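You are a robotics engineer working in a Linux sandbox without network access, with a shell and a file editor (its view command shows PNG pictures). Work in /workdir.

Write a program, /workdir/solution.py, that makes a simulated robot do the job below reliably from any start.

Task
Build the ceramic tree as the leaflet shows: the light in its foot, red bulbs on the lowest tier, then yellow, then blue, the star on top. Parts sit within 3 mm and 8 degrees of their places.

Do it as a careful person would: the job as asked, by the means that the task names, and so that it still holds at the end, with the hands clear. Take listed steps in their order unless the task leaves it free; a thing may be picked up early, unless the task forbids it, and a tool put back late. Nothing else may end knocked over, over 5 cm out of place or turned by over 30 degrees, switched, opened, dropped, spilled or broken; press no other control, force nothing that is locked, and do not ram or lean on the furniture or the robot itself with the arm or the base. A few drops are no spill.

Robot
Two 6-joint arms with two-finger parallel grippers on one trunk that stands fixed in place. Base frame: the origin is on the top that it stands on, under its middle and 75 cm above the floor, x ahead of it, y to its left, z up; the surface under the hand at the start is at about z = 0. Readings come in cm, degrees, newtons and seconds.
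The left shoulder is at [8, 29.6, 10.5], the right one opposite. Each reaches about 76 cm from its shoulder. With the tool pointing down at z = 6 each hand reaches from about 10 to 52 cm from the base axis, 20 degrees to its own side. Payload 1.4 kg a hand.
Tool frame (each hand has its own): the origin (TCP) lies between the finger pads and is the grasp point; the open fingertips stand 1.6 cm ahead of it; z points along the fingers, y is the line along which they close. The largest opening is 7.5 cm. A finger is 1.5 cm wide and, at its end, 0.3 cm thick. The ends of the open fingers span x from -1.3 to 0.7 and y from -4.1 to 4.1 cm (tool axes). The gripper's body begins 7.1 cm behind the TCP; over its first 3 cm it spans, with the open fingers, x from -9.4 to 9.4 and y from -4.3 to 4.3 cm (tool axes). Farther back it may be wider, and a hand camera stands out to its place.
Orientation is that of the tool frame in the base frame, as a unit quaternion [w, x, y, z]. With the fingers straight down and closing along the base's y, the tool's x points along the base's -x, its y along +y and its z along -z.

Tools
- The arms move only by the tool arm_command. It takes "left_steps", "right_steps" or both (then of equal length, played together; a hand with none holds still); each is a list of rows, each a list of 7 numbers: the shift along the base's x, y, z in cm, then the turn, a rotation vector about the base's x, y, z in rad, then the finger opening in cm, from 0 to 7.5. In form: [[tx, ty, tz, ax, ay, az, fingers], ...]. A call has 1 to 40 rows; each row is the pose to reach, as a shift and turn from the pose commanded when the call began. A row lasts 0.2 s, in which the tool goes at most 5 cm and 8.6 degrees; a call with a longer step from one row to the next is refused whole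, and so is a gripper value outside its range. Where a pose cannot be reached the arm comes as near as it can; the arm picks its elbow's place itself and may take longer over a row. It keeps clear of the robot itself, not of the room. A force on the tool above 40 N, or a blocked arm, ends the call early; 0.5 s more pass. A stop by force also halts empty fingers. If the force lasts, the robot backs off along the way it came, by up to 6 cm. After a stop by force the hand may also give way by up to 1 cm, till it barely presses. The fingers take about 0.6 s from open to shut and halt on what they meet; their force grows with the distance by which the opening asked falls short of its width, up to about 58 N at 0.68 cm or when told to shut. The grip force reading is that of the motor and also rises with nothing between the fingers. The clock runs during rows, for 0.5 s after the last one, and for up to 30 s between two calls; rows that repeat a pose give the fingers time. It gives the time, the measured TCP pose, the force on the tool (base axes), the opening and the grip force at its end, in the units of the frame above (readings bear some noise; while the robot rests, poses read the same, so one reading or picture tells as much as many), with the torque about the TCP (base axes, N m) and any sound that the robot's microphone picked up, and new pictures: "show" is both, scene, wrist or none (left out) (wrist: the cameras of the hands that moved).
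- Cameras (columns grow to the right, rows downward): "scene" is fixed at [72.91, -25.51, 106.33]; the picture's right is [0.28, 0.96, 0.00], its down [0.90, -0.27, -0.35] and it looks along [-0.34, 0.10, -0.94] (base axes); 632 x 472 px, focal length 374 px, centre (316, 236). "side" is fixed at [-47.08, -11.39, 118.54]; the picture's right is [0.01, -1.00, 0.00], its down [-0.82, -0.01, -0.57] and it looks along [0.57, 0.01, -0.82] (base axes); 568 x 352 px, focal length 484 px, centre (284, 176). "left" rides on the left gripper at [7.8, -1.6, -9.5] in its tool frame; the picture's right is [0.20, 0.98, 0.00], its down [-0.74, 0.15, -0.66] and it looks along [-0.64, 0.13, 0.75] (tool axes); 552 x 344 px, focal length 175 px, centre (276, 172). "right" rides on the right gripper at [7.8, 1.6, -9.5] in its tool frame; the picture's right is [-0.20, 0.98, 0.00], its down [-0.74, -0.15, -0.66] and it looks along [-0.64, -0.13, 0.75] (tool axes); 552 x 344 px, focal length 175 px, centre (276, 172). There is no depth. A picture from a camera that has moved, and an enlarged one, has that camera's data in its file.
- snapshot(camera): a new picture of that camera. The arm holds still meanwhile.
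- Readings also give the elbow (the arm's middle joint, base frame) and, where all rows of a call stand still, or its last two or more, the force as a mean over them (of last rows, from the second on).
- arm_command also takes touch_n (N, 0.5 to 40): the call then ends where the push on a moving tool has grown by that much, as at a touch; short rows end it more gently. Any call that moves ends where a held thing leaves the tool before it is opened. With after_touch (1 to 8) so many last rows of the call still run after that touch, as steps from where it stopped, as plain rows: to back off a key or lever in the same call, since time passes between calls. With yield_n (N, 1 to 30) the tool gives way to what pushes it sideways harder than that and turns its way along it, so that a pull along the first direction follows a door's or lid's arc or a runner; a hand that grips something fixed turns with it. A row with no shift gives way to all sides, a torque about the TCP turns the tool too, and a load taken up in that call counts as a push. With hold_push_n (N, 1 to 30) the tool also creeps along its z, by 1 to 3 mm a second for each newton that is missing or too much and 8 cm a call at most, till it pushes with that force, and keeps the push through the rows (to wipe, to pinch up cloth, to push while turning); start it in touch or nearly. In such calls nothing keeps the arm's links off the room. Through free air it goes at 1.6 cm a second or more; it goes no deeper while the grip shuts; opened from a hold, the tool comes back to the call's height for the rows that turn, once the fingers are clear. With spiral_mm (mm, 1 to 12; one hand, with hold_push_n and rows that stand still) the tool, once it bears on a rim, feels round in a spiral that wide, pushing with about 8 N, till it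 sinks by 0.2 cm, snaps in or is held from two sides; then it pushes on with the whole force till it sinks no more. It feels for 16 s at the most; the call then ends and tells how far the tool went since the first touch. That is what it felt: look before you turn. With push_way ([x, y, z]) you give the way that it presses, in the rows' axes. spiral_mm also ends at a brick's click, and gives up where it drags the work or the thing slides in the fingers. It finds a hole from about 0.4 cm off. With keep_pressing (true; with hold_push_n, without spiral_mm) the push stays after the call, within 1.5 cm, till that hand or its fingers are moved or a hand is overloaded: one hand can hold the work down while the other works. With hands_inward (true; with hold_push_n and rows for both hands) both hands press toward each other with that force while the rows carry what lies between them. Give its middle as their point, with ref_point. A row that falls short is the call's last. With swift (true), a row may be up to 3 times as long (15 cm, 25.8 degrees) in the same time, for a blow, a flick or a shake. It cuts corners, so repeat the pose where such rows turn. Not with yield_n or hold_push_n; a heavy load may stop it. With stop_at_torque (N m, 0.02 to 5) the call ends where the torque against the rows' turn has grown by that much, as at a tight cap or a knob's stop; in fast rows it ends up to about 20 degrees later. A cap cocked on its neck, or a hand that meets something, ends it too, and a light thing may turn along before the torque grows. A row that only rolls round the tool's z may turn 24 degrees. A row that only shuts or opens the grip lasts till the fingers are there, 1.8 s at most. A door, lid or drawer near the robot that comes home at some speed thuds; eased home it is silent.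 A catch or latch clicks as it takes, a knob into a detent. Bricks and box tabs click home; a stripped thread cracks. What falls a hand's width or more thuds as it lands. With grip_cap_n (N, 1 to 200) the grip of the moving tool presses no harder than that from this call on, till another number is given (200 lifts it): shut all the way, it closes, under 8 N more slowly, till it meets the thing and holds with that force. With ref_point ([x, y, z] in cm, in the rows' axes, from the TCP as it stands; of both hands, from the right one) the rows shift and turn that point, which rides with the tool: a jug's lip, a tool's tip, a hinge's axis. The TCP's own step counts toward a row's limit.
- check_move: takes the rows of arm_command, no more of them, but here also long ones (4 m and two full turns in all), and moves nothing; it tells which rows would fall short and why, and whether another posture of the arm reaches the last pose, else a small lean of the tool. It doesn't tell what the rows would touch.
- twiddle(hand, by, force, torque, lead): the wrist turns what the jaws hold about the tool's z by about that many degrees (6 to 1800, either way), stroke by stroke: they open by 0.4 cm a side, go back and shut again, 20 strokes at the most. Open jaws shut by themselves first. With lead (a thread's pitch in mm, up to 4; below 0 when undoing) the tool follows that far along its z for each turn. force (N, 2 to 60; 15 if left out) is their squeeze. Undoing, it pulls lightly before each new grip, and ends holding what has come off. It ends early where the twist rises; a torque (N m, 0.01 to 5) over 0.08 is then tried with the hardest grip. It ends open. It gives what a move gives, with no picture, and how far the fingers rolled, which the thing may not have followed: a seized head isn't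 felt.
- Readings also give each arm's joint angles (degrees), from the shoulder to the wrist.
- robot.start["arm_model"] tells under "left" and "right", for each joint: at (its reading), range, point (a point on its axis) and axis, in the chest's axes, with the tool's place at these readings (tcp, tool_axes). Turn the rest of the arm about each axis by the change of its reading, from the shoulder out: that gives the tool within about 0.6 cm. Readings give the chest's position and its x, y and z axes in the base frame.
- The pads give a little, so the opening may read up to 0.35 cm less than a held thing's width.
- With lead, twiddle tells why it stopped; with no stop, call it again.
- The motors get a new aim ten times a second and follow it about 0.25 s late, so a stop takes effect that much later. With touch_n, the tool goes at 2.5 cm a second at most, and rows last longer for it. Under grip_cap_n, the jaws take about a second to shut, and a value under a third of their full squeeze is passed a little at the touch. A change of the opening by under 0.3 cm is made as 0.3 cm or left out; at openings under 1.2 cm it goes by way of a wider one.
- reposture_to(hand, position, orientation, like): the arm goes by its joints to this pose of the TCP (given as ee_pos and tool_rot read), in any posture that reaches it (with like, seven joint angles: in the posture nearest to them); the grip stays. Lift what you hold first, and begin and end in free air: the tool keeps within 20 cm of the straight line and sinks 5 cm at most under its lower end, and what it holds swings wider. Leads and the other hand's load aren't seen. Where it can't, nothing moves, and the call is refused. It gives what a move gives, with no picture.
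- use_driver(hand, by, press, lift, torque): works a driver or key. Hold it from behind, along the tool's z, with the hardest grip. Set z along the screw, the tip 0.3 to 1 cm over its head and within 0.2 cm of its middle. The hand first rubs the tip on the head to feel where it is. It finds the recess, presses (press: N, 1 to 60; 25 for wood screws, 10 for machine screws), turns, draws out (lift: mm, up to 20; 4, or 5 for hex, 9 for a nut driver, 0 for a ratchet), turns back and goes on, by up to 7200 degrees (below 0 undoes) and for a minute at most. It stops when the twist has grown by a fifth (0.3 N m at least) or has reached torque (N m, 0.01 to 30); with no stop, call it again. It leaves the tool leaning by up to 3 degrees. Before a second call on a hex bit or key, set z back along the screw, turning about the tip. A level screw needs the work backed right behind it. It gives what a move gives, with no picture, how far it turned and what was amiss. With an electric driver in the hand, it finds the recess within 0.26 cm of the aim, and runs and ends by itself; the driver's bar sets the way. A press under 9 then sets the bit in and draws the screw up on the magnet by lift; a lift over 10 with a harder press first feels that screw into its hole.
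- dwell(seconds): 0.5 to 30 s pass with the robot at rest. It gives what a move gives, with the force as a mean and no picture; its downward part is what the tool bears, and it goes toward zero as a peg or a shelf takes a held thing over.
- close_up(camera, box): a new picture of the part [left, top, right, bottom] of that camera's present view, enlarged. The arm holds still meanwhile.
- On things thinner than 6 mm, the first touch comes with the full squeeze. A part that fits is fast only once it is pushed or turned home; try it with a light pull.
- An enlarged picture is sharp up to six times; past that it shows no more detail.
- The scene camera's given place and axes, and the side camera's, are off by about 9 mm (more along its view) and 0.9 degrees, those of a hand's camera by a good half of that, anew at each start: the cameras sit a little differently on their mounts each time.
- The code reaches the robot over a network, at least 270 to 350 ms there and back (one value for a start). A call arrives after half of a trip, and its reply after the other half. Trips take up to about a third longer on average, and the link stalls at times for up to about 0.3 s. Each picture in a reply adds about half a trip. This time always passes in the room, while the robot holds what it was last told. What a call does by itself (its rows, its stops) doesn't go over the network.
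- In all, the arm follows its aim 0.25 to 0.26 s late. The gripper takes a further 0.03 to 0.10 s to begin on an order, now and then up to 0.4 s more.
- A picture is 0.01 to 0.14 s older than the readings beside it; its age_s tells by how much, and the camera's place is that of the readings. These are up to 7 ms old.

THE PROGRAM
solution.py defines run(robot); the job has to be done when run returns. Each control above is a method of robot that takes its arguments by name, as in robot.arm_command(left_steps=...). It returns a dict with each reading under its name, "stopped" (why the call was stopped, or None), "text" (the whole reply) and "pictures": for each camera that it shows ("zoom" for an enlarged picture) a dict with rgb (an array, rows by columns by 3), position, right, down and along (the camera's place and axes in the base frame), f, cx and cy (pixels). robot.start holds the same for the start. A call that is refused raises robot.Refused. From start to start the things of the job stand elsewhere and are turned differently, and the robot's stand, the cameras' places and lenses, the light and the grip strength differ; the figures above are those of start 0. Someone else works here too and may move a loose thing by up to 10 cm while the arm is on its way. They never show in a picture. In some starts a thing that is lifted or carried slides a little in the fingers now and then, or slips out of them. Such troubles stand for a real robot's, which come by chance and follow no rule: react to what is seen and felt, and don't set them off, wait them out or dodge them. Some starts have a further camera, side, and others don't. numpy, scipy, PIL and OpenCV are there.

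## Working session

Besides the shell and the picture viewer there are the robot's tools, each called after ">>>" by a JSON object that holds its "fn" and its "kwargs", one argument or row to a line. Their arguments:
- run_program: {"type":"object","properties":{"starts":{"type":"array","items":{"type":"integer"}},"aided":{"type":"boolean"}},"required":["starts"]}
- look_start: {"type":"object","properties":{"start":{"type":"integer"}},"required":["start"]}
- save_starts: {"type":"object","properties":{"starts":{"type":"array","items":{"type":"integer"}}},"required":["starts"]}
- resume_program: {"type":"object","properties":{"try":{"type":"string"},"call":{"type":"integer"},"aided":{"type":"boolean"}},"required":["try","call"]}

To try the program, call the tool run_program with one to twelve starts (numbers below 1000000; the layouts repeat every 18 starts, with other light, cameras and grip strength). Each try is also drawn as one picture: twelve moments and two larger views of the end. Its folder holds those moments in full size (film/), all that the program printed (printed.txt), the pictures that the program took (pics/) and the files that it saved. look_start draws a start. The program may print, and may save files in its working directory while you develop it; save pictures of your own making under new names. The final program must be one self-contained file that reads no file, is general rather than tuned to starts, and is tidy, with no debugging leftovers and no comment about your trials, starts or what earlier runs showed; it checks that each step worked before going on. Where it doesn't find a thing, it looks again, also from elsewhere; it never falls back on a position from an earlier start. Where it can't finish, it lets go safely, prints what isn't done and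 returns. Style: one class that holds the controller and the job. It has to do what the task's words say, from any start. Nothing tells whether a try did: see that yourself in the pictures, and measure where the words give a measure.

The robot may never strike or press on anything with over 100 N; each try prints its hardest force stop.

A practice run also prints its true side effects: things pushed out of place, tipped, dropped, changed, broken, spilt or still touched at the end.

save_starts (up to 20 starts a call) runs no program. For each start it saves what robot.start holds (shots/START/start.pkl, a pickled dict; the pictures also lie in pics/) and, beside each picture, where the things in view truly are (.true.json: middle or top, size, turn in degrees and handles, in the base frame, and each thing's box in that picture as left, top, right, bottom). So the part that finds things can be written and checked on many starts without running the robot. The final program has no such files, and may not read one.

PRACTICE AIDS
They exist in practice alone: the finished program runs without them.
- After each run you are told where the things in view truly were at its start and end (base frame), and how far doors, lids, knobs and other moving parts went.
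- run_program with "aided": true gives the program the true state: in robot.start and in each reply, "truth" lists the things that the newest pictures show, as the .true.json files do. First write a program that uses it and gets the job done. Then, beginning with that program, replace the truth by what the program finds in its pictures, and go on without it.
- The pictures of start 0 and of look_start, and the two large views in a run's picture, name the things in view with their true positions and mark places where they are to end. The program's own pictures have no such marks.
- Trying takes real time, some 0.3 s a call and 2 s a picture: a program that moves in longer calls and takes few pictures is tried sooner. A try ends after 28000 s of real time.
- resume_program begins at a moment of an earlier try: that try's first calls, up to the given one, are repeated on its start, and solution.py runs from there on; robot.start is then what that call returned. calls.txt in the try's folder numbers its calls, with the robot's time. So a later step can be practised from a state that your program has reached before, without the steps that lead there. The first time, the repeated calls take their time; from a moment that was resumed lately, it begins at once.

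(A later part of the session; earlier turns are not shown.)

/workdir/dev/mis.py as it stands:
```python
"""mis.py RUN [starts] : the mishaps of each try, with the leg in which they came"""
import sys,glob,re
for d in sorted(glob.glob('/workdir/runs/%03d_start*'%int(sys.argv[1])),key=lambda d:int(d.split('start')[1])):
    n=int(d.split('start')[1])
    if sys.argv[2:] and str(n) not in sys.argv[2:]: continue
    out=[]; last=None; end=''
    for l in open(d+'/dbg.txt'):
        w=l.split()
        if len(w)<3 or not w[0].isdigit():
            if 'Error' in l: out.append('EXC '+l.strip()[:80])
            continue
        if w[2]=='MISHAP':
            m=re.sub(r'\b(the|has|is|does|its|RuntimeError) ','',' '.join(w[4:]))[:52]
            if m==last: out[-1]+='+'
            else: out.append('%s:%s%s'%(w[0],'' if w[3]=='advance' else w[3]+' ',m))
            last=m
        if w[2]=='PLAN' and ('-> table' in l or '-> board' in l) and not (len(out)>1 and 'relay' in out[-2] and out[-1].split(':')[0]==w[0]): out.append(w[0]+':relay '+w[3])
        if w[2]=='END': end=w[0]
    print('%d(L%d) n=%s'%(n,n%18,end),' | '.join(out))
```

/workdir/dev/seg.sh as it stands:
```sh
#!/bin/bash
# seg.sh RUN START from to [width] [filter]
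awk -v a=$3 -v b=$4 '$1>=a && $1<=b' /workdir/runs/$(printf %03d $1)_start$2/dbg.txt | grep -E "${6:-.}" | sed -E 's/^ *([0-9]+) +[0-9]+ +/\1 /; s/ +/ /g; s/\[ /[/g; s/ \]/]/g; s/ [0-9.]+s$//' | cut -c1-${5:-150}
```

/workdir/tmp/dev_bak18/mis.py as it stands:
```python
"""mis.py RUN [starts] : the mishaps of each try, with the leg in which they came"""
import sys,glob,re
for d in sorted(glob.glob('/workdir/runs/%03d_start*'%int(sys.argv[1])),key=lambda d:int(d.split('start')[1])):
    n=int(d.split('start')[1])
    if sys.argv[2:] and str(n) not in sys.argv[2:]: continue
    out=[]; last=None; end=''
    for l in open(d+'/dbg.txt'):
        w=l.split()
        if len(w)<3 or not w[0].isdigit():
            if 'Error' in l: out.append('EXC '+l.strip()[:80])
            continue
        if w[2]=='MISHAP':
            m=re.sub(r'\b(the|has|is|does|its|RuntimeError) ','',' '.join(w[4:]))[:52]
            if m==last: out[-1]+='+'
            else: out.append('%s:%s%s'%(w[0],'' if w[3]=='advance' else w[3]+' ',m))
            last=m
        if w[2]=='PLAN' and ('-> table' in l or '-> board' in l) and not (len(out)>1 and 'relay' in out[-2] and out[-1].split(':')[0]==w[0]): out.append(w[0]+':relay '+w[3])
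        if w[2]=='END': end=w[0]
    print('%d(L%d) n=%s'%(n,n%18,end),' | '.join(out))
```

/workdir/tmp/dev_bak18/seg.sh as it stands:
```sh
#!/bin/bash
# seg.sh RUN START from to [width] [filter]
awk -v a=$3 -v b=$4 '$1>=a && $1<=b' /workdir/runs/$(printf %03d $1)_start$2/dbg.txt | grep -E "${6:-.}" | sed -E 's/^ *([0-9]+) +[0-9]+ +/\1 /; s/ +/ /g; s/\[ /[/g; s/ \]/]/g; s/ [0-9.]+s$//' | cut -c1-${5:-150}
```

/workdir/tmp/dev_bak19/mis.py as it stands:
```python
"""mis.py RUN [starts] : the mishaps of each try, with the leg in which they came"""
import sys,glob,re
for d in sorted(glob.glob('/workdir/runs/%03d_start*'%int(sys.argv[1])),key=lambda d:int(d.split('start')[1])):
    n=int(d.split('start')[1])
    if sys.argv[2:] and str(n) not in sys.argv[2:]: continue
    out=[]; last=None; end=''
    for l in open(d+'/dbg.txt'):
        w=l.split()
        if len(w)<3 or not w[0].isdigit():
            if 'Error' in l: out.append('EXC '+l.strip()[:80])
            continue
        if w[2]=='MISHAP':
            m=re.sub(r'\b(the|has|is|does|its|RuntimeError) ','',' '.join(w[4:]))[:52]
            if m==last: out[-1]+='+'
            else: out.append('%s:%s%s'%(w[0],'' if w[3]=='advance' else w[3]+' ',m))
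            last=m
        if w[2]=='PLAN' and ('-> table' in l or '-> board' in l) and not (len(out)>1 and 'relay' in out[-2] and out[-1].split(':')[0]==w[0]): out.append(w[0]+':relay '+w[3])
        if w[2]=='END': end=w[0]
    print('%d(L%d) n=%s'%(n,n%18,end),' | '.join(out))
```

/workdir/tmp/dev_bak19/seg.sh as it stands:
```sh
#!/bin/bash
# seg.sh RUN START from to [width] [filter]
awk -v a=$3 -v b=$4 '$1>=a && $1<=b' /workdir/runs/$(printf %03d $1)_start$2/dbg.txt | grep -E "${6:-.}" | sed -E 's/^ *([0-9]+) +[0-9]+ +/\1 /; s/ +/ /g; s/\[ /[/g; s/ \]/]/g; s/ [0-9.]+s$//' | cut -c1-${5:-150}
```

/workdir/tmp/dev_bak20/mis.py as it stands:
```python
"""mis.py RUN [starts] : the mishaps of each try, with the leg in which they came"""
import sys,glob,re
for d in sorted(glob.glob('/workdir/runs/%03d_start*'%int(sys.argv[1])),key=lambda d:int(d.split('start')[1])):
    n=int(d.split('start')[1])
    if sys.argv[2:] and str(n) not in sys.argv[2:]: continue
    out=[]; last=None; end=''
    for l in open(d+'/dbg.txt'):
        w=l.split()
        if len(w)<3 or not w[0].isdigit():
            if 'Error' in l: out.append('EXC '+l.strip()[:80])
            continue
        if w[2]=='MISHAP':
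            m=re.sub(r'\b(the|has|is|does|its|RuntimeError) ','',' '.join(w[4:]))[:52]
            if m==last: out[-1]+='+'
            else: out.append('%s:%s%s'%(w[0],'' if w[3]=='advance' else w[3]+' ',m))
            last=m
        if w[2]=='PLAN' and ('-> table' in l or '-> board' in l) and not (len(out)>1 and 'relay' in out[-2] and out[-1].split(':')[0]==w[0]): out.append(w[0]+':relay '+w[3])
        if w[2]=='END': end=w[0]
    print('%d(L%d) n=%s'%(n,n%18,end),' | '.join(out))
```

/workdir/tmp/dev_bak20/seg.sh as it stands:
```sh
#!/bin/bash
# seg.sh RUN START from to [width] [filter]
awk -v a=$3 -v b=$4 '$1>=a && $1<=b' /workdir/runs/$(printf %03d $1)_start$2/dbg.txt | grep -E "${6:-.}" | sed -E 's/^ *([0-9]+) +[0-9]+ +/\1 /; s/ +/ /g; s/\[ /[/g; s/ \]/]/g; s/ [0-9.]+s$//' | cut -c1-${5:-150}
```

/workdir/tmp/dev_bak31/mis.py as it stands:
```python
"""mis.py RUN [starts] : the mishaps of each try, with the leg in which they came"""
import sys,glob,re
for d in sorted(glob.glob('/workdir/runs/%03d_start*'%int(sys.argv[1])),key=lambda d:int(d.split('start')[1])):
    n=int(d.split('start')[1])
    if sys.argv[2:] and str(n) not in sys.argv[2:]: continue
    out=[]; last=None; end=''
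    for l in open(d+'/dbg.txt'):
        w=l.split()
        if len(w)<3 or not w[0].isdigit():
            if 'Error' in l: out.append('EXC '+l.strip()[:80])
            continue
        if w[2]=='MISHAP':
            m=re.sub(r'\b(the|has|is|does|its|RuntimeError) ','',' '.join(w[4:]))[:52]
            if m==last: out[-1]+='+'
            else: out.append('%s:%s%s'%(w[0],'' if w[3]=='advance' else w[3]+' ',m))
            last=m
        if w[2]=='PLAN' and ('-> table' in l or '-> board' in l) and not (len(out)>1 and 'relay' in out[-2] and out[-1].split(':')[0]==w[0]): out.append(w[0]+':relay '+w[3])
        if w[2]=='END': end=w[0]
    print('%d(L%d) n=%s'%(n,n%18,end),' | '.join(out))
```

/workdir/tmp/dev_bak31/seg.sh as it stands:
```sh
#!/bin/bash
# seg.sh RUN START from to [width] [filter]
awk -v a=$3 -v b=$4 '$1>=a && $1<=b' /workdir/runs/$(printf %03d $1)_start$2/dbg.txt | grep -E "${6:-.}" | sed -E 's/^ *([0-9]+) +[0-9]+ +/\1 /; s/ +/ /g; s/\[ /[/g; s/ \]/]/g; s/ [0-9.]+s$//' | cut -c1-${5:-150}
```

>>> {"fn": "run_program", "kwargs": {
  "starts": [79,81,82,84,85,86,87,88,89,90,95,96]
}}

```text
start 79: the program ran to its end; ended at 1024 s after 623 calls; force stops 0; side effects: none; picture: runs/033_start79/film.png
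truly, at the start (base frame, cm): tree foot middle [40.8, -19.0, 2.8], turned -49.0 degrees; battery light middle [50.9, -36.8, 1.3], turned 24.0 degrees; large tree tier middle [59.1, -46.4, 3.0], turned 136.0 degrees; red peg bulb middle [28.3, -29.9, 1.9], turned -18.0 degrees; red peg bulb middle [43.6, -0.8, 1.9], turned 104.0 degrees; red peg bulb middle [4.7, -7.6, 1.9], turned -27.0 degrees; red peg bulb middle [45.6, -8.9, 1.9], turned 126.0 degrees; medium tree tier middle [58.0, -24.0, 2.8], turned -45.0 degrees; yellow peg bulb middle [38.2, 3.8, 1.9], turned -95.0 degrees; yellow peg bulb middle [14.8, -29.4, 1.9], turned -110.0 degrees; yellow peg bulb middle [32.1, -36.2, 1.9], turned 27.0 degrees; yellow peg bulb middle [34.7, -3.4, 1.9], turned -125.0 degrees; small tree tier middle [16.2, 8.9, 2.6], turned 17.0 degrees; blue peg bulb middle [29.3, -21.9, 1.9], turned 173.0 degrees; blue peg bulb middle [45.4, -29.1, 1.9], turned 76.0 degrees; blue peg bulb middle [24.6, 5.1, 1.9], turned -121.0 degrees
truly, at the end (base frame, cm): tree foot middle [40.8, -19.0, 2.8], turned -49.0 degrees; large tree tier middle [40.8, -18.9, 7.0], turned -49.0 degrees; red peg bulb middle [33.7, -18.5, 6.6], turned -52.0 degrees; red peg bulb middle [40.3, -26.0, 6.6], turned 127.0 degrees; red peg bulb middle [47.9, -19.4, 6.6], turned -105.0 degrees; red peg bulb middle [41.2, -11.8, 6.6], turned 152.0 degrees; medium tree tier middle [40.8, -18.9, 11.2], turned -49.0 degrees; yellow peg bulb middle [36.5, -22.7, 11.0], turned -112.0 degrees; yellow peg bulb middle [44.6, -23.2, 11.0], turned -158.0 degrees; yellow peg bulb middle [45.2, -15.1, 11.0], turned 38.0 degrees; yellow peg bulb middle [37.0, -14.6, 11.0], turned -174.0 degrees; small tree tier middle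 [40.8, -18.9, 15.0], turned -50.0 degrees; blue peg bulb middle [41.2, -14.4, 15.0], turned 138.0 degrees; blue peg bulb middle [45.3, -19.3, 15.0], turned 86.0 degrees; blue peg bulb middle [36.4, -18.5, 15.0], turned -155.0 degrees; blue peg bulb middle [40.4, -23.3, 15.0], turned -84.0 degrees
The tree is built.

start 81: the program ran to its end; ended at 813 s after 474 calls; force stops 0; side effects: none; picture: runs/033_start81/film.png
truly, at the start (base frame, cm): tree foot middle [36.8, -26.3, 2.8], turned -46.0 degrees; battery light middle [49.5, -36.5, 1.3], turned 110.0 degrees; large tree tier middle [56.4, -45.0, 3.0], turned -41.0 degrees; red peg bulb middle [19.8, -22.8, 1.9], turned -140.0 degrees; red peg bulb middle [20.8, 7.6, 1.9], turned -28.0 degrees; red peg bulb middle [30.4, 6.7, 1.9], turned -86.0 degrees; red peg bulb middle [24.6, -30.1, 1.9], turned -38.0 degrees; medium tree tier middle [58.0, -24.0, 2.8], turned -45.0 degrees; yellow peg bulb middle [30.3, -20.3, 1.9], turned -45.0 degrees; yellow peg bulb middle [50.9, -17.5, 1.9], turned -55.0 degrees; yellow peg bulb middle [9.5, -3.8, 1.9], turned -153.0 degrees; yellow peg bulb middle [23.5, -26.9, 1.9], turned 127.0 degrees; small tree tier middle [17.1, 19.1, 2.6], turned 177.0 degrees; blue peg bulb middle [30.4, -37.5, 1.9], turned -131.0 degrees; blue peg bulb middle [13.1, -1.9, 0.6], turned -139.0 degrees; blue peg bulb middle [45.5, -11.7, 1.9], turned 132.0 degrees
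truly, at the end (base frame, cm): tree foot middle [36.8, -26.3, 2.8], turned -46.0 degrees; battery light middle [36.8, -26.2, 5.7], turned 123.0 degrees; large tree tier middle [36.8, -26.3, 7.0], turned 45.0 degrees; red peg bulb middle [36.8, -19.1, 6.6], turned -53.0 degrees; red peg bulb middle [29.6, -26.3, 6.6], turned -45.0 degrees; red peg bulb middle [43.9, -26.3, 6.6], turned -149.0 degrees; medium tree tier middle [36.8, -26.3, 11.2], turned 44.0 degrees; yellow peg bulb middle [32.9, -22.1, 11.0], turned -16.0 degrees; yellow peg bulb middle [32.7, -30.2, 11.0], turned -14.0 degrees; yellow peg bulb middle [40.8, -30.5, 11.0], turned 132.0 degrees; yellow peg bulb middle [41.0, -22.3, 11.0], turned -144.0 degrees; small tree tier middle [36.9, -26.2, 15.0], turned 134.0 degrees; blue peg bulb middle [36.8, -30.7, 15.0], turned -147.0 degrees; blue peg bulb middle [36.9, -21.8, 15.0], turned -46.0 degrees; blue peg bulb middle [32.5, -26.2, 15.0], turned 115.0 degrees; blue peg bulb middle [41.3, -26.3, 15.0], turned 150.0 degrees
The tree is built.

start 82: the program ran to its end; ended at 1058 s after 576 calls; force stops 0; side effects: none; picture: runs/033_start82/film.png
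truly, at the start (base frame, cm): tree foot middle [15.2, -10.2, 2.8], turned 23.0 degrees; battery light middle [29.1, -3.3, 1.3], turned 110.0 degrees; large tree tier middle [44.0, -38.7, 3.0], turned -163.0 degrees; red peg bulb middle [45.5, 15.9, 1.9], turned 130.0 degrees; red peg bulb middle [44.3, 1.3, 1.9], turned 42.0 degrees; red peg bulb middle [38.1, -0.8, 1.9], turned 130.0 degrees; red peg bulb middle [48.8, 12.4, 1.9], turned -137.0 degrees; medium tree tier middle [42.0, -16.9, 2.8], turned -94.0 degrees; yellow peg bulb middle [20.3, 12.7, 1.9], turned -167.0 degrees; yellow peg bulb middle [46.6, 27.0, 0.6], turned -139.0 degrees; yellow peg bulb middle [39.5, 47.4, 1.9], turned 144.0 degrees; small tree tier middle [50.0, 41.3, 2.6], turned -62.0 degrees; blue peg bulb middle [35.3, -5.6, 1.9], turned -70.0 degrees; blue peg bulb middle [45.1, -3.7, 1.9], turned 59.0 degrees; blue peg bulb middle [33.7, 30.5, 1.9], turned -2.0 degrees; blue peg bulb middle [46.1, 21.3, 1.9], turned 31.0 degrees
truly, at the end (base frame, cm): tree foot middle [24.0, -12.2, 2.8], turned 30.0 degrees; battery light middle [24.0, -12.2, 5.7], turned 95.0 degrees; large tree tier middle [24.0, -12.2, 7.0], turned -149.0 degrees; red peg bulb middle [22.2, -19.1, 6.6], turned -165.0 degrees; medium tree tier middle [24.0, -12.2, 11.2], turned -148.0 degrees; yellow peg bulb middle [19.1, -15.3, 11.0], turned 166.0 degrees; yellow peg bulb middle [27.1, -17.0, 11.0], turned -131.0 degrees; small tree tier middle [24.0, -12.2, 15.0], turned -148.0 degrees; blue peg bulb middle [25.0, -7.8, 15.0], turned 17.0 degrees; blue peg bulb middle [28.4, -13.1, 15.0], turned -134.0 degrees; tree tip middle [24.0, -12.2, 18.6], turned -58.0 degrees; gold star middle [24.0, -12.2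, 22.6], turned -58.0 degrees
The tree is built.

start 84: the program ran to its end; ended at 918 s after 496 calls; force stops 0; side effects: none; picture: runs/033_start84/film.png
truly, at the start (base frame, cm): tree foot middle [37.7, -2.2, 2.8], turned -97.0 degrees; battery light middle [40.7, -35.6, 1.3], turned -92.0 degrees; large tree tier middle [23.8, -37.6, 3.0], turned 54.0 degrees; red peg bulb middle [20.3, -5.7, 1.9], turned 82.0 degrees; red peg bulb middle [18.4, 0.9, 1.9], turned 91.0 degrees; red peg bulb middle [11.5, -3.4, 1.9], turned 87.0 degrees; red peg bulb middle [11.0, -10.9, 1.9], turned 54.0 degrees; medium tree tier middle [43.9, -18.8, 2.8], turned -89.0 degrees; yellow peg bulb middle [23.3, 29.1, 1.9], turned -152.0 degrees; yellow peg bulb middle [14.9, 2.9, 1.9], turned 62.0 degrees; yellow peg bulb middle [40.5, 17.2, 1.9], turned -52.0 degrees; small tree tier middle [24.4, 40.6, 2.6], turned -54.0 degrees; blue peg bulb middle [24.9, 20.9, 1.9], turned -159.0 degrees; blue peg bulb middle [23.7, -11.8, 1.9], turned 168.0 degrees; blue peg bulb middle [41.6, 40.3, 1.9], turned 21.0 degrees; blue peg bulb middle [51.0, 31.9, 1.9], turned -155.0 degrees
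truly, at the end (base frame, cm): tree foot middle [37.7, -2.2, 2.8], turned -97.0 degrees; battery light middle [37.7, -2.2, 5.7], turned -98.0 degrees; large tree tier middle [37.7, -2.2, 7.0], turned 84.0 degrees; red peg bulb middle [33.2, 3.3, 6.6], turned 30.0 degrees; red peg bulb middle [32.2, -6.7, 6.6], turned 85.0 degrees; red peg bulb middle [43.2, 2.4, 6.6], turned 64.0 degrees; medium tree tier middle [37.7, -2.2, 11.2], turned -96.0 degrees; yellow peg bulb middle [38.2, 3.6, 11.0], turned -130.0 degrees; yellow peg bulb middle [32.0, -1.6, 11.0], turned 79.0 degrees; small tree tier middle [37.7, -2.2, 15.0], turned -5.0 degrees; blue peg bulb middle [41.1, 0.7, 15.0], turned -76.0 degrees; blue peg bulb middle [34.8, 1.2, 15.0], turned 156.0 degrees; tree tip middle [37.7, -2.2, 18.6], turned 175.0 degrees; gold star middle [37.7, -2.3, 22.6], turned -6.0 degrees
The tree is built.

start 85: the program ran to its end; ended at 1128 s after 644 calls; force stops 0; side effects: none; picture: runs/033_start85/film.png
truly, at the start (base frame, cm): tree foot middle [31.5, -3.0, 2.8], turned -90.0 degrees; battery light middle [41.9, -2.4, 1.3], turned -151.0 degrees; large tree tier middle [32.9, -35.8, 3.0], turned -80.0 degrees; red peg bulb middle [11.6, 20.0, 1.9], turned -134.0 degrees; red peg bulb middle [44.5, 17.3, 1.9], turned 68.0 degrees; red peg bulb middle [19.1, -4.2, 1.9], turned -114.0 degrees; red peg bulb middle [47.1, 24.7, 1.9], turned -115.0 degrees; medium tree tier middle [33.7, -19.4, 2.8], turned -86.0 degrees; yellow peg bulb middle [45.7, 29.8, 1.9], turned -154.0 degrees; yellow peg bulb middle [47.7, -3.3, 1.9], turned 120.0 degrees; yellow peg bulb middle [50.0, -12.9, 1.9], turned -86.0 degrees; yellow peg bulb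 middle [46.6, 21.2, 1.9], turned 145.0 degrees; small tree tier middle [25.1, 44.7, 2.6], turned 64.0 degrees; blue peg bulb middle [25.3, 32.0, 1.9], turned 152.0 degrees; blue peg bulb middle [44.2, 13.3, 1.9], turned 47.0 degrees; blue peg bulb middle [35.3, 28.0, 0.6], turned 0.0 degrees
truly, at the end (base frame, cm): tree foot middle [31.5, -3.0, 2.8], turned -90.0 degrees; battery light middle [31.6, -2.9, 5.7], turned -136.0 degrees; large tree tier middle [31.5, -3.0, 7.0], turned -1.0 degrees; red peg bulb middle [36.4, -8.1, 6.6], turned -104.0 degrees; red peg bulb middle [26.5, 2.1, 6.6], turned -24.0 degrees; red peg bulb middle [26.4, -8.0, 6.6], turned -160.0 degrees; red peg bulb middle [36.6, 2.0, 6.6], turned -161.0 degrees; medium tree tier middle [31.5, -3.0, 11.2], turned -90.0 degrees; yellow peg bulb middle [31.5, 2.7, 11.0], turned 131.0 degrees; yellow peg bulb middle [25.7, -3.1, 11.0], turned 74.0 degrees; yellow peg bulb middle [31.5, -8.8, 11.0], turned -70.0 degrees; yellow peg bulb middle [37.3, -3.0, 11.0], turned 86.0 degrees; small tree tier middle [31.6, -3.1, 15.0], turned 0.0 degrees; blue peg bulb middle [28.4, -6.3, 15.0], turned 123.0 degrees; blue peg bulb middle [28.4, 0.0, 15.0], turned 77.0 degrees; blue peg bulb middle [34.7, -6.2, 15.0], turned 93.0 degrees
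The tree is built.

start 86: the program ran to its end; ended at 739 s after 448 calls; force stops 0; side effects: none; picture: runs/033_start86/film.png
truly, at the start (base frame, cm): tree foot middle [36.0, -25.9, 2.8], turned -46.0 degrees; battery light middle [26.1, -37.2, 1.3], turned -176.0 degrees; large tree tier middle [50.9, -52.7, 3.0], turned -72.0 degrees; red peg bulb middle [18.8, -15.7, 1.9], turned 113.0 degrees; red peg bulb middle [26.5, 3.3, 1.9], turned 44.0 degrees; red peg bulb middle [22.6, 5.0, 1.9], turned -72.0 degrees; red peg bulb middle [37.9, 1.8, 1.9], turned 127.0 degrees; medium tree tier middle [56.8, -24.0, 2.8], turned -42.0 degrees; yellow peg bulb middle [39.4, -14.6, 1.9], turned -139.0 degrees; yellow peg bulb middle [7.2, -3.0, 1.9], turned 27.0 degrees; yellow peg bulb middle [43.0, -42.2, 1.9], turned 129.0 degrees; yellow peg bulb middle [20.2, -23.1, 1.9], turned -59.0 degrees; small tree tier middle [17.3, 9.7, 2.6], turned -38.0 degrees; blue peg bulb middle [45.7, -29.7, 1.9], turned 150.0 degrees; blue peg bulb middle [33.0, 10.3, 1.9], turned -116.0 degrees; blue peg bulb middle [11.8, 0.1, 1.9], turned -163.0 degrees
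truly, at the end (base frame, cm): tree foot middle [36.0, -25.9, 2.8], turned -46.0 degrees; battery light middle [36.1, -25.8, 5.7], turned 169.0 degrees; large tree tier middle [36.0, -25.8, 7.0], turned -46.0 degrees; red peg bulb middle [35.9, -33.0, 6.6], turned -53.0 degrees; red peg bulb middle [43.1, -26.0, 6.6], turned -4.0 degrees; red peg bulb middle [28.8, -25.7, 6.6], turned -117.0 degrees; red peg bulb middle [36.1, -18.7, 6.6], turned -174.0 degrees; medium tree tier middle [36.0, -25.8, 11.2], turned 44.0 degrees; yellow peg bulb middle [32.0, -21.7, 11.0], turned 161.0 degrees; yellow peg bulb middle [40.0, -29.9, 11.0], turned -108.0 degrees; yellow peg bulb middle [40.2, -21.8, 11.0], turned 143.0 degrees; yellow peg bulb middle [31.9, -29.8, 11.0], turned 0.0 degrees; small tree tier middle [36.0, -25.8, 15.0], turned -46.0 degrees; blue peg bulb middle [40.4, -25.8, 15.0], turned 120.0 degrees; blue peg bulb middle [31.6, -25.7, 15.0], turned -163.0 degrees; blue peg bulb middle [36.1, -21.3, 15.0], turned 152.0 degrees
The tree is built.

start 87: the program ran to its end; ended at 845 s after 508 calls; force stops 0; side effects: none; picture: runs/033_start87/film.png
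truly, at the start (base frame, cm): tree foot middle [39.6, -21.0, 2.8], turned 140.0 degrees; battery light middle [44.8, -35.3, 1.3], turned 143.0 degrees; large tree tier middle [65.4, -38.5, 3.0], turned 136.0 degrees; red peg bulb middle [24.3, 7.5, 1.9], turned 128.0 degrees; red peg bulb middle [7.1, -13.6, 1.9], turned -29.0 degrees; red peg bulb middle [24.3, -24.8, 1.9], turned 162.0 degrees; red peg bulb middle [44.1, -9.1, 1.9], turned -52.0 degrees; medium tree tier middle [58.0, -24.0, 2.8], turned -45.0 degrees; yellow peg bulb middle [37.1, 2.8, 1.9], turned -132.0 degrees; yellow peg bulb middle [48.5, -29.7, 1.9], turned 178.0 degrees; yellow peg bulb middle [29.2, 2.2, 1.9], turned 165.0 degrees; yellow peg bulb middle [6.1, -8.0, 1.9], turned -112.0 degrees; small tree tier middle [8.4, 8.2, 2.6], turned 20.0 degrees; blue peg bulb middle [51.6, -14.8, 1.9], turned -19.0 degrees; blue peg bulb middle [17.3, -16.9, 1.9], turned -52.0 degrees; blue peg bulb middle [39.5, 12.4, 1.9], turned -6.0 degrees
truly, at the end (base frame, cm): tree foot middle [39.6, -21.0, 2.8], turned 140.0 degrees; battery light middle [39.5, -21.0, 5.7], turned 132.0 degrees; large tree tier middle [39.6, -21.1, 7.0], turned 140.0 degrees; red peg bulb middle [46.7, -20.5, 6.6], turned 101.0 degrees; red peg bulb middle [38.9, -14.0, 6.6], turned 35.0 degrees; red peg bulb middle [40.2, -28.2, 6.6], turned 122.0 degrees; red peg bulb middle [32.4, -21.7, 6.6], turned -48.0 degrees; medium tree tier middle [39.6, -21.1, 11.2], turned -38.0 degrees; yellow peg bulb middle [36.0, -25.6, 11.0], turned -141.0 degrees; yellow peg bulb middle [35.0, -17.5, 11.0], turned 93.0 degrees; yellow peg bulb middle [44.1, -24.7, 11.0], turned 134.0 degrees; small tree tier middle [39.6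, -21.1, 15.0], turned -38.0 degrees; blue peg bulb middle [39.1, -16.6, 15.0], turned 77.0 degrees; blue peg bulb middle [44.0, -20.6, 15.0], turned 179.0 degrees; blue peg bulb middle [40.2, -25.5, 15.0], turned 15.0 degrees; blue peg bulb middle [35.2, -21.6, 15.0], turned -173.0 degrees
The tree is built.

start 88: the program ran to its end; ended at 788 s after 475 calls; force stops 0; side effects: none; picture: runs/033_start88/film.png
truly, at the start (base frame, cm): tree foot middle [38.5, -22.3, 2.8], turned -45.0 degrees; battery light middle [46.1, -29.1, 1.3], turned -148.0 degrees; large tree tier middle [46.0, -49.0, 3.0], turned 70.0 degrees; red peg bulb middle [37.9, -2.8, 1.9], turned 34.0 degrees; red peg bulb middle [33.0, -36.0, 1.9], turned -71.0 degrees; red peg bulb middle [33.2, -29.9, 1.9], turned -128.0 degrees; red peg bulb middle [51.7, -32.1, 1.9], turned -30.0 degrees; medium tree tier middle [63.9, -38.2, 2.8], turned -110.0 degrees; yellow peg bulb middle [27.9, 12.1, 1.9], turned -141.0 degrees; yellow peg bulb middle [9.8, 4.7, 1.9], turned 149.0 degrees; yellow peg bulb middle [53.8, -27.8, 1.9], turned -155.0 degrees; yellow peg bulb middle [42.1, -8.9, 1.9], turned 140.0 degrees; small tree tier middle [2.7, 15.1, 2.6], turned -67.0 degrees; blue peg bulb middle [59.5, -24.3, 1.9], turned -5.0 degrees; blue peg bulb middle [22.4, -36.7, 1.9], turned 172.0 degrees; blue peg bulb middle [32.7, 1.9, 1.9], turned -14.0 degrees
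truly, at the end (base frame, cm): tree foot middle [38.5, -22.3, 2.8], turned -45.0 degrees; battery light middle [38.5, -22.2, 5.7], turned -103.0 degrees; large tree tier middle [38.6, -22.3, 7.0], turned 135.0 degrees; red peg bulb middle [31.4, -22.3, 6.6], turned -86.0 degrees; red peg bulb middle [38.6, -29.4, 6.6], turned -129.0 degrees; red peg bulb middle [38.5, -15.1, 6.6], turned 46.0 degrees; medium tree tier middle [38.6, -22.2, 11.2], turned -45.0 degrees; yellow peg bulb middle [34.5, -18.1, 11.0], turned 144.0 degrees; yellow peg bulb middle [42.6, -26.2, 11.0], turned 14.0 degrees; yellow peg bulb middle [42.6, -18.1, 11.0], turned -170.0 degrees; yellow peg bulb middle [34.5, -26.2, 11.0], turned 155.0 degrees; small tree tier middle [38.6, -22.1, 15.0], turned -135.0 degrees; blue peg bulb middle [38.6, -17.7, 15.0], turned -65.0 degrees; blue peg bulb middle [43.0, -22.1, 15.0], turned 98.0 degrees; blue peg bulb middle [34.1, -22.1, 15.0], turned -59.0 degrees; blue peg bulb middle [38.6, -26.6, 15.0], turned 60.0 degrees
The tree is built.

start 89: the program ran to its end; ended at 484 s after 270 calls; force stops 0; side effects: none; picture: runs/033_start89/film.png
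truly, at the start (base frame, cm): tree foot middle [38.5, -22.3, 2.8], turned -45.0 degrees; battery light middle [41.2, -37.3, 1.3], turned -84.0 degrees; large tree tier middle [68.5, -46.3, 3.0], turned 112.0 degrees; red peg bulb middle [23.2, -30.4, 1.9], turned -26.0 degrees; red peg bulb middle [53.1, -15.9, 1.9], turned 173.0 degrees; red peg bulb middle [42.9, -9.1, 1.9], turned -56.0 degrees; red peg bulb middle [22.1, -16.4, 1.9], turned -49.0 degrees; medium tree tier middle [54.9, -31.5, 2.8], turned -56.0 degrees; yellow peg bulb middle [4.0, 8.0, 1.9], turned 19.0 degrees; yellow peg bulb middle [48.7, -13.2, 1.9], turned -63.0 degrees; yellow peg bulb middle [44.6, -13.1, 1.9], turned 131.0 degrees; yellow peg bulb middle [28.4, -27.9, 1.9], turned -158.0 degrees; small tree tier middle [25.5, 13.5, 2.6], turned -66.0 degrees; blue peg bulb middle [42.7, -3.6, 1.9], turned -138.0 degrees; blue peg bulb middle [38.7, -2.5, 1.9], turned 101.0 degrees; blue peg bulb middle [8.9, -5.5, 1.9], turned 167.0 degrees
truly, at the end (base frame, cm): tree foot middle [38.5, -22.3, 2.8], turned -45.0 degrees; battery light middle [38.5, -22.3, 5.7], turned -84.0 degrees; large tree tier middle [38.5, -22.3, 7.0], turned 44.0 degrees; red peg bulb middle [38.6, -15.1, 6.6], turned 4.0 degrees; red peg bulb middle [38.4, -29.5, 6.6], turned -112.0 degrees; red peg bulb middle [33.4, -16.5, 0.6], turned 143.0 degrees; red peg bulb middle [31.4, -22.2, 6.6], turned -49.0 degrees; medium tree tier middle [54.9, -31.5, 2.8], turned -56.0 degrees; yellow peg bulb middle [4.0, 8.0, 1.9], turned 19.0 degrees; yellow peg bulb middle [48.7, -13.2, 1.9], turned -63.0 degrees; yellow peg bulb middle [23.2, -4.7, 2.6], turned 176.0 degrees; yellow peg bulb middle [28.4, -27.9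, 1.9], turned -158.0 degrees; small tree tier middle [25.5, 13.5, 2.6], turned -66.0 degrees; blue peg bulb middle [42.7, -3.6, 1.9], turned -138.0 degrees; blue peg bulb middle [38.7, -2.5, 1.9], turned 101.0 degrees; blue peg bulb middle [8.9, -5.5, 1.9], turned 167.0 degrees
Not done: 1 x red bulb on the large tier.
Not done: 1 x medium tier on the large tier.
Not done: 4 x yellow bulb on the medium tier.
Not done: 1 x small tier on the medium tier.
Not done: 4 x blue bulb on the small tier.
Not done: 1 x tip on the small tier.
Not done: 1 x star on the tip.

start 90: the program ran to its end; ended at 1005 s after 577 calls; force stops 0; side effects: none; picture: runs/033_start90/film.png
truly, at the start (base frame, cm): tree foot middle [38.5, -22.3, 2.8], turned -45.0 degrees; battery light middle [36.5, -39.7, 1.3], turned -81.0 degrees; large tree tier middle [68.2, -40.9, 3.0], turned 154.0 degrees; red peg bulb middle [21.0, -17.1, 1.9], turned 170.0 degrees; red peg bulb middle [38.1, 12.9, 1.9], turned -68.0 degrees; red peg bulb middle [37.1, 2.8, 1.9], turned -63.0 degrees; red peg bulb middle [51.1, -35.5, 1.9], turned -108.0 degrees; medium tree tier middle [58.0, -24.0, 2.8], turned -45.0 degrees; yellow peg bulb middle [52.7, -10.8, 1.9], turned -172.0 degrees; yellow peg bulb middle [10.5, 5.4, 1.9], turned 50.0 degrees; yellow peg bulb middle [44.3, -5.8, 1.9], turned -15.0 degrees; yellow peg bulb middle [48.9, -16.6, 1.9], turned -89.0 degrees; small tree tier middle [5.5, 11.3, 2.6], turned 46.0 degrees; blue peg bulb middle [46.8, -13.5, 1.9], turned -90.0 degrees; blue peg bulb middle [21.5, -25.0, 1.9], turned -109.0 degrees; blue peg bulb middle [50.2, -29.4, 1.9], turned -69.0 degrees
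truly, at the end (base frame, cm): tree foot middle [38.5, -22.3, 2.8], turned -45.0 degrees; battery light middle [38.5, -22.2, 5.7], turned -52.0 degrees; large tree tier middle [38.5, -22.3, 7.0], turned 136.0 degrees; red peg bulb middle [38.4, -15.1, 6.6], turned -99.0 degrees; red peg bulb middle [38.7, -29.4, 6.6], turned -18.0 degrees; red peg bulb middle [31.4, -22.4, 6.6], turned -91.0 degrees; medium tree tier middle [38.6, -22.2, 11.2], turned -44.0 degrees; yellow peg bulb middle [34.4, -18.2, 11.0], turned 143.0 degrees; yellow peg bulb middle [42.7, -26.2, 11.0], turned -130.0 degrees; yellow peg bulb middle [34.6, -26.3, 11.0], turned -14.0 degrees; yellow peg bulb middle [42.5, -18.1, 11.0], turned 31.0 degrees; small tree tier middle [38.6, -22.2, 15.0], turned -44.0 degrees; blue peg bulb middle [38.7, -26.6, 15.0], turned 16.0 degrees; blue peg bulb middle [43.1, -22.2, 15.0], turned 133.0 degrees; blue peg bulb middle [38.5, -17.8, 15.0], turned -70.0 degrees; blue peg bulb middle [34.1, -22.2, 15.0], turned -166.0 degrees
The tree is built.

start 95: the program ran to its end; ended at 686 s after 497 calls; force stops 0; side effects: none; picture: runs/033_start95/film.png
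truly, at the start (base frame, cm): tree foot middle [58.1, 7.3, 2.8], turned 82.0 degrees; battery light middle [42.7, -18.7, 1.3], turned 138.0 degrees; large tree tier middle [79.3, -15.6, 3.0], turned 14.0 degrees; red peg bulb middle [32.8, -13.8, 1.9], turned -128.0 degrees; red peg bulb middle [21.4, -7.9, 1.9], turned -111.0 degrees; red peg bulb middle [30.2, -9.0, 1.9], turned 7.0 degrees; red peg bulb middle [42.6, 9.6, 1.9], turned 137.0 degrees; medium tree tier middle [80.2, 11.1, 2.8], turned 131.0 degrees; yellow peg bulb middle [32.6, 11.5, 1.9], turned -29.0 degrees; yellow peg bulb middle [49.5, -14.4, 1.9], turned 44.0 degrees; yellow peg bulb middle [53.0, -3.2, 1.9], turned 25.0 degrees; yellow peg bulb middle [47.0, -3.3, 1.9], turned -171.0 degrees; small tree tier middle [24.9, 22.0, 2.6], turned -92.0 degrees; blue peg bulb middle [56.7, 17.7, 1.9], turned -151.0 degrees; blue peg bulb middle [58.1, -15.0, 1.9], turned -67.0 degrees; blue peg bulb middle [14.1, 4.4, 1.9], turned -134.0 degrees
truly, at the end (base frame, cm): tree foot middle [24.3, -20.3, 2.8], turned -1.0 degrees; battery light middle [42.7, -18.7, 1.3], turned 138.0 degrees; large tree tier middle [79.3, -15.6, 3.0], turned 14.0 degrees; red peg bulb middle [32.8, -13.8, 1.9], turned -128.0 degrees; red peg bulb middle [21.4, -7.9, 1.9], turned -111.0 degrees; red peg bulb middle [30.2, -9.0, 1.9], turned 7.0 degrees; red peg bulb middle [42.6, 9.6, 1.9], turned 137.0 degrees; medium tree tier middle [80.2, 11.1, 2.8], turned 131.0 degrees; yellow peg bulb middle [32.6, 11.5, 1.9], turned -29.0 degrees; yellow peg bulb middle [49.5, -14.4, 1.9], turned 44.0 degrees; yellow peg bulb middle [53.0, -3.2, 1.9], turned 25.0 degrees; yellow peg bulb middle [47.0, -3.3, 1.9], turned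 -171.0 degrees; small tree tier middle [24.9, 22.0, 2.6], turned -92.0 degrees; blue peg bulb middle [56.7, 17.7, 1.9], turned -151.0 degrees; blue peg bulb middle [58.1, -15.0, 1.9], turned -67.0 degrees; blue peg bulb middle [14.1, 4.4, 1.9], turned -134.0 degrees
Not done: 1 x light on the foot.
Not done: 1 x large tier on the foot.
Not done: 4 x red bulb on the large tier.
Not done: 1 x medium tier on the large tier.
Not done: 4 x yellow bulb on the medium tier.
Not done: 1 x small tier on the medium tier.
Not done: 4 x blue bulb on the small tier.
Not done: 1 x tip on the small tier.
Not done: 1 x star on the tip.

start 96: the program ran to its end; ended at 356 s after 203 calls; force stops 0; side effects: none; picture: runs/033_start96/film.png
truly, at the start (base frame, cm): tree foot middle [53.1, -1.0, 2.8], turned -3.0 degrees; battery light middle [59.9, -12.9, 1.3], turned 119.0 degrees; large tree tier middle [80.0, -9.6, 3.0], turned 14.0 degrees; red peg bulb middle [9.3, -7.4, 1.9], turned 73.0 degrees; red peg bulb middle [31.3, 12.0, 1.9], turned -124.0 degrees; red peg bulb middle [9.8, 15.5, 1.9], turned 26.0 degrees; red peg bulb middle [25.8, 24.5, 1.9], turned -60.0 degrees; medium tree tier middle [69.1, 13.0, 2.8], turned -8.0 degrees; yellow peg bulb middle [31.9, 18.4, 1.9], turned -119.0 degrees; yellow peg bulb middle [65.6, -0.6, 1.9], turned -155.0 degrees; yellow peg bulb middle [29.1, -5.8, 1.9], turned 104.0 degrees; yellow peg bulb middle [16.1, 13.2, 1.9], turned -24.0 degrees; small tree tier middle [28.8, -12.8, 2.6], turned 92.0 degrees; blue peg bulb middle [49.6, -15.5, 1.9], turned -127.0 degrees; blue peg bulb middle [58.2, 8.9, 1.9], turned 84.0 degrees; blue peg bulb middle [26.3, 16.9, 1.9], turned -166.0 degrees
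truly, at the end (base frame, cm): tree foot middle [40.8, -19.8, 2.8], turned 61.0 degrees; battery light middle [40.7, -19.9, 5.7], turned 92.0 degrees; large tree tier middle [83.1, -8.4, 3.0], turned 16.0 degrees; red peg bulb middle [9.3, -7.4, 1.9], turned 73.0 degrees; red peg bulb middle [31.3, 12.0, 1.9], turned -124.0 degrees; red peg bulb middle [9.8, 15.5, 1.9], turned 26.0 degrees; red peg bulb middle [25.8, 24.5, 1.9], turned -60.0 degrees; medium tree tier middle [69.1, 13.0, 2.8], turned -8.0 degrees; yellow peg bulb middle [31.9, 18.4, 1.9], turned -119.0 degrees; yellow peg bulb middle [65.6, -0.6, 1.9], turned -155.0 degrees; yellow peg bulb middle [29.1, -5.8, 1.9], turned 104.0 degrees; yellow peg bulb middle [16.1, 13.2, 1.9], turned -24.0 degrees; small tree tier middle [28.8, -12.8, 2.6], turned 92.0 degrees; blue peg bulb middle [37.0, 3.1, 2.6], turned -65.0 degrees; blue peg bulb middle [58.2, 8.9, 1.9], turned 84.0 degrees; blue peg bulb middle [26.3, 16.9, 1.9], turned -166.0 degrees
Not done: 1 x large tier on the foot.
Not done: 4 x red bulb on the large tier.
Not done: 1 x medium tier on the large tier.
Not done: 4 x yellow bulb on the medium tier.
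Not done: 1 x small tier on the medium tier.
Not done: 4 x blue bulb on the small tier.
Not done: 1 x tip on the small tier.
Not done: 1 x star on the tip.
```

```bash
cd /workdir; python3 dev/mis.py 33 | cut -c1-170 | head -120
```

```text
79(L7) n=623 115:large tier not go into place+ | 155:relay large | 172:right arm was stopped: stopped in row 8 (right hand) | 492:right arm falls short
81(L9) n=474 359:relay blue
82(L10) n=576 106:explore LookupError no tip to be seen | 111:relay foot
84(L12) n=496 308:left arm was stopped: stopped in row 7 (left hand): 
85(L13) n=644 176:right arm falls short++++++ | 225:relay red | 539:left hand lost sight of work+ | 545:relay blue
86(L14) n=448 158:right arm falls short+
87(L15) n=508 
88(L16) n=475 67:large tier not where it was
89(L17) n=270 172:red bulb not stayed in place | 258:LookupError no red bulb can be brought to place++++
90(L0) n=577 300:yellow bulb not where it was | 420:blue bulb not where it was++
95(L5) n=497 39:relay foot | 78:foot not go into place+++++++++++++++++
96(L6) n=203 38:relay foot | 42:foot not where it was | 49:relay foot | 124:slide right arm was stopped: stopped in row 15 (right hand | 175:LookupError no large tier can
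```

```bash
cd /workdir; bash dev/seg.sh 33 95 36 130 170 | grep -v " pic " | head -75
```

```text
36 route right [25.8 -46.9 40.9] [-41. -24. 74. 66. -1. -0.] miss [0.16 -0.14 -0.03]
37 route left [54.7 9.2 14.7] [-24. 37. 57. 50. -5. -7.] miss [0.02 -0.05 -0.01]
38 square 30.1 -> -8.9 sd 1.4
39 PLAN foot [57.8 7.7 -0.] left tilt 38 cost 15.4 -> table [24. -20. 0.]
40 route left [57.3 7.7 12.] [-25. 46. 47. 52. -10. -14.] miss [-0.1 0.01 0.12]
42 slide [0.02 0.04 -4.73] miss [-0.15 0.03 -0.93] F [3. -2. 0.] w 6.15
44 slide [0.04 -0.05 1.14] miss [-0.03 -0.09 -0.41] F [1. 0. -1.] w 6.15
46 alight [0.02 0.05 -0.92] miss [0.07 -0.07 0.53] F [1. -0. 0.] w 6.15
48 alight [-0.1 0.06 -0.56] miss [0.03 -0.02 0.38] F [1. -1. 1.] w 6.15
50 alight [-0.03 0.07 -0.37] miss [0.11 -0.1 0.34] F [1. 0. 1.] w 6.15
52 alight [-0.09 0.09 -0.33] miss [-0.12 0.09 -0.24] F [0. -0. -0.] w 6.15
54 grip -> 4.59 55.4
55 slide [0. -0. 6.] miss [-0.11 0.13 0.29] F [-5. 1. -12.] w 4.59
58 route left [24.6 -19.3 9.4] [-63. 47. 48. 63. 31. 50.] miss [0.31 0.26 -0.17]
59 slide [-0.31 -0.26 -3.38] miss [0.15 -0.05 0.07] F [2. -3. -7.] w 4.59
60 REL aligned [0.15 -0.04 0.5] tilt [-0.07 0.12] yaw -0.1 sd [0.42 0.44 0.28] host [0. 0. 0.] ht 0.0
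61 slide [0. -0. -0.7] miss [0.04 -0.09 0.64] F [2. -1. -7.] w 4.59
61 REL down [0.21 -0.17 0.44] tilt [-0.34 -0.16] yaw -0.1 sd [0.43 0.44 0.28] host [0. 0. 0.] ht 0.0
62 slide [0. -0. 1.2] miss [-0.07 0.13 -0.35] F [-0. 1. -10.] w 4.59
63 slide [-0.14 0.01 -0.84] miss [0.09 -0.08 0.04] F [1. 1. -10.] w 4.59
64 REL aligned [0.1 -0.1 0.46] tilt [-0.25 -0.14] yaw 0.8 sd [0.43 0.44 0.28] host [0. 0. 0.] ht 0.0
65 slide [-0. 0. -0.66] miss [0.04 -0.01 0.64] F [3. -2. -6.] w 4.59
65 REL down [0.11 -0.14 0.44] tilt [-0.6 0.03] yaw 0.7 sd [0.43 0.44 0.28] host [0. 0. 0.] ht 0.0
66 slide [-0. 0. 1.2] miss [-0.08 -0.07 0.01] F [-0. -1. -11.] w 4.59
67 slide [-0.06 0.12 -1.19] miss [-0.04 -0.05 0.15] F [-0. 2. -11.] w 4.59
68 REL aligned [-0.01 -0.09 0.59] tilt [-0.16 -0.29] yaw 0.1 sd [0.43 0.44 0.28] host [0. 0. 0.] ht 0.0
69 slide [0. -0. -0.79] miss [0. -0.06 0.6] F [3. -2. -5.] w 4.59
69 REL down [-0.02 -0.17 0.4] tilt [-0.45 -0.28] yaw 0.1 sd [0.43 0.44 0.28] host [0. 0. 0.] ht 0.0
70 slide [0. -0. 1.2] miss [0.03 0.02 0.15] F [-1. 3. -11.] w 4.59
71 slide [0.13 0.06 -1.29] miss [0.11 0.07 0.03] F [-0. 1. -11.] w 4.59
72 REL aligned [0.24 0.03 0.49] tilt [0.04 -0.06] yaw -0.7 sd [0.43 0.44 0.28] host [0. 0. 0.] ht 0.0
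73 slide [0. 0. -0.69] miss [-0.01 -0.05 0.58] F [1. 0. -5.] w 4.59
73 REL down [0.19 -0.07 0.38] tilt [-0.6 0.07] yaw -0.8 sd [0.43 0.44 0.28] host [0. 0. 0.] ht 0.0
74 slide [0. -0. 1.2] miss [-0.04 0.1 -0.08] F [-2. 6. -12.] w 4.59
75 slide [-0.25 -0.18 -1.05] miss [0.1 -0.08 0.02] F [2. -2. -9.] w 4.59
76 REL aligned [-0.02 -0.24 0.47] tilt [-0.6 -0.] yaw -0.2 sd [0.43 0.44 0.29] host [0. 0. 0.] ht 0.0
77 slide [0. 0. -0.67] miss [0.03 -0.03 0.61] F [3. -2. -6.] w 4.59
77 REL down [-0.01 -0.29 0.41] tilt [-0.86 -0.06] yaw -0.2 sd [0.43 0.44 0.29] host [0. 0. 0.] ht 0.0
78 slide [0. 0. 1.2] miss [-0.1 0.08 -0.21] F [-1. 2. -10.] w 4.59
78 MISHAP advance RuntimeError the foot does not go into its place
79 slide [-0. 0. 4.] miss [0. -0.05 0.47] F [1. -1. -10.] w 4.59
80 route left [24.2 -19.6 9.1] [-64. 50. 44. 65. 30. 50.] miss [-0.08 -0.06 -0.53]
81 slide [0.08 0.06 -3.02] miss [0.13 -0.02 0.11] F [2. -4. -9.] w 4.59
82 REL aligned [0.16 -0.03 0.53] tilt [-0.03 -0.02] yaw 0.2 sd [0.43 0.44 0.29] host [0. 0. 0.] ht 0.0
83 slide [0. -0. -0.73] miss [-0.18 -0.03 0.62] F [0. 0. -8.] w 4.59
83 REL down [-0.03 -0.11 0.43] tilt [-0.59 -0.23] yaw 0.1 sd [0.43 0.44 0.29] host [0. 0. 0.] ht 0.0
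84 slide [-0. -0. 1.2] miss [-0.02 0.31 -0.87] F [-1. 0. -12.] w 4.59
85 slide [0.03 -0.26 -0.3] miss [0.03 -0.13 0.91] F [-1. 3. -11.] w 4.59
87 slide [-0.04 0.15 -0.91] miss [-0.05 -0.15 0.49] F [1. -1. -11.] w 4.59
88 REL aligned [0.02 -0.19 0.92] tilt [-0.18 -0.61] yaw -0.2 sd [0.43 0.44 0.29] host [0. 0. 0.] ht 0.0
89 slide [-0. 0. -1.12] miss [-0.01 -0. 0.63] F [2. -2. -5.] w 4.59
89 REL down [-0.02 -0.21 0.44] tilt [-0.49 -0.45] yaw 0.1 sd [0.43 0.45 0.29] host [0. 0. 0.] ht 0.0
90 slide [0. -0. 1.2] miss [-0.08 0.18 -0.4] F [-2. 4. -12.] w 4.59
91 slide [0.03 -0.01 -0.79] miss [-0.06 -0.01 0.2] F [-0. 0. -10.] w 4.59
92 REL aligned [-0.13 -0.04 0.63] tilt [-0.09 -0.09] yaw 0.6 sd [0.43 0.44 0.29] host [0. 0. 0.] ht 0.0
93 slide [-0. 0. -0.83] miss [0.1 -0.16 0.66] F [2. -1. -7.] w 4.59
93 REL down [-0. -0.23 0.46] tilt [-0.35 -0.48] yaw 0.6 sd [0.43 0.45 0.29] host [0. 0. 0.] ht 0.0
94 slide [0. 0. 1.2] miss [0.05 -0.07 0.06] F [-1. 3. -11.] w 4.59
95 slide [-0.05 0.28 -1.27] miss [0.17 -0.05 -0.03] F [1. -1. -8.] w 4.59
96 REL aligned [0.13 -0.06 0.41] tilt [-0.32 -0.16] yaw 0.6 sd [0.43 0.45 0.29] host [0. 0. 0.] ht 0.0
97 slide [0. 0. -0.61] miss [-0.05 -0.05 0.59] F [1. -1. -4.] w 4.59
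97 REL down [0.05 -0.13 0.39] tilt [-0.66 -0.03] yaw 0.4 sd [0.43 0.45 0.29] host [0. 0. 0.] ht 0.0
98 slide [0. -0. 1.2] miss [-0.02 -0.05 -0.05] F [1. -2. -10.] w 4.59
99 slide [-0.29 -0.07 -1.08] miss [-0.01 -0.05 -0.04] F [-1. 3. -10.] w 4.59
100 REL aligned [-0.24 -0.28 0.39] tilt [-0.37 -0.02] yaw -0.1 sd [0.43 0.45 0.3] host [0. 0. 0.] ht 0.0
101 slide [-0. 0. -0.59] miss [-0.02 -0.01 0.63] F [2. -1. -7.] w 4.59
101 REL down [-0.27 -0.31 0.43] tilt [-0.65 -0.1] yaw 0.0 sd [0.43 0.45 0.3] host [0. 0. 0.] ht 0.0
102 slide [-0. 0. 1.2] miss [-0.1 0.08 -0.17] F [-0. 2. -11.] w 4.59
102 MISHAP advance RuntimeError the foot does not go into its place
103 slide [0. -0. 4.] miss [-0.11 -0.04 0.37] F [-2. 3. -12.] w 4.59
104 route left [20.1 -19.7 8.6] [-68. 44. 55. 59. 28. 47.] miss [-0.14 -0.1 -1.03]
105 slide [0.14 0.1 -2.52] miss [0.11 0.07 0.13] F [2. -3. -10.] w 4.59
106 REL aligned [0.12 0.07 0.54] tilt [-0.07 -0.21] yaw 0.7 sd [0.43 0.45 0.31] host [0. 0. 0.] ht 0.0
107 slide [0. 0. -0.74] miss [-0.14 0.01 0.63] F [1. -1. -6.] w 4.59
107 REL down [-0.05 0.05 0.44] tilt [-0.52 -0.02] yaw 0.9 sd [0.43 0.45 0.31] host [0. 0. 0.] ht 0.0
```

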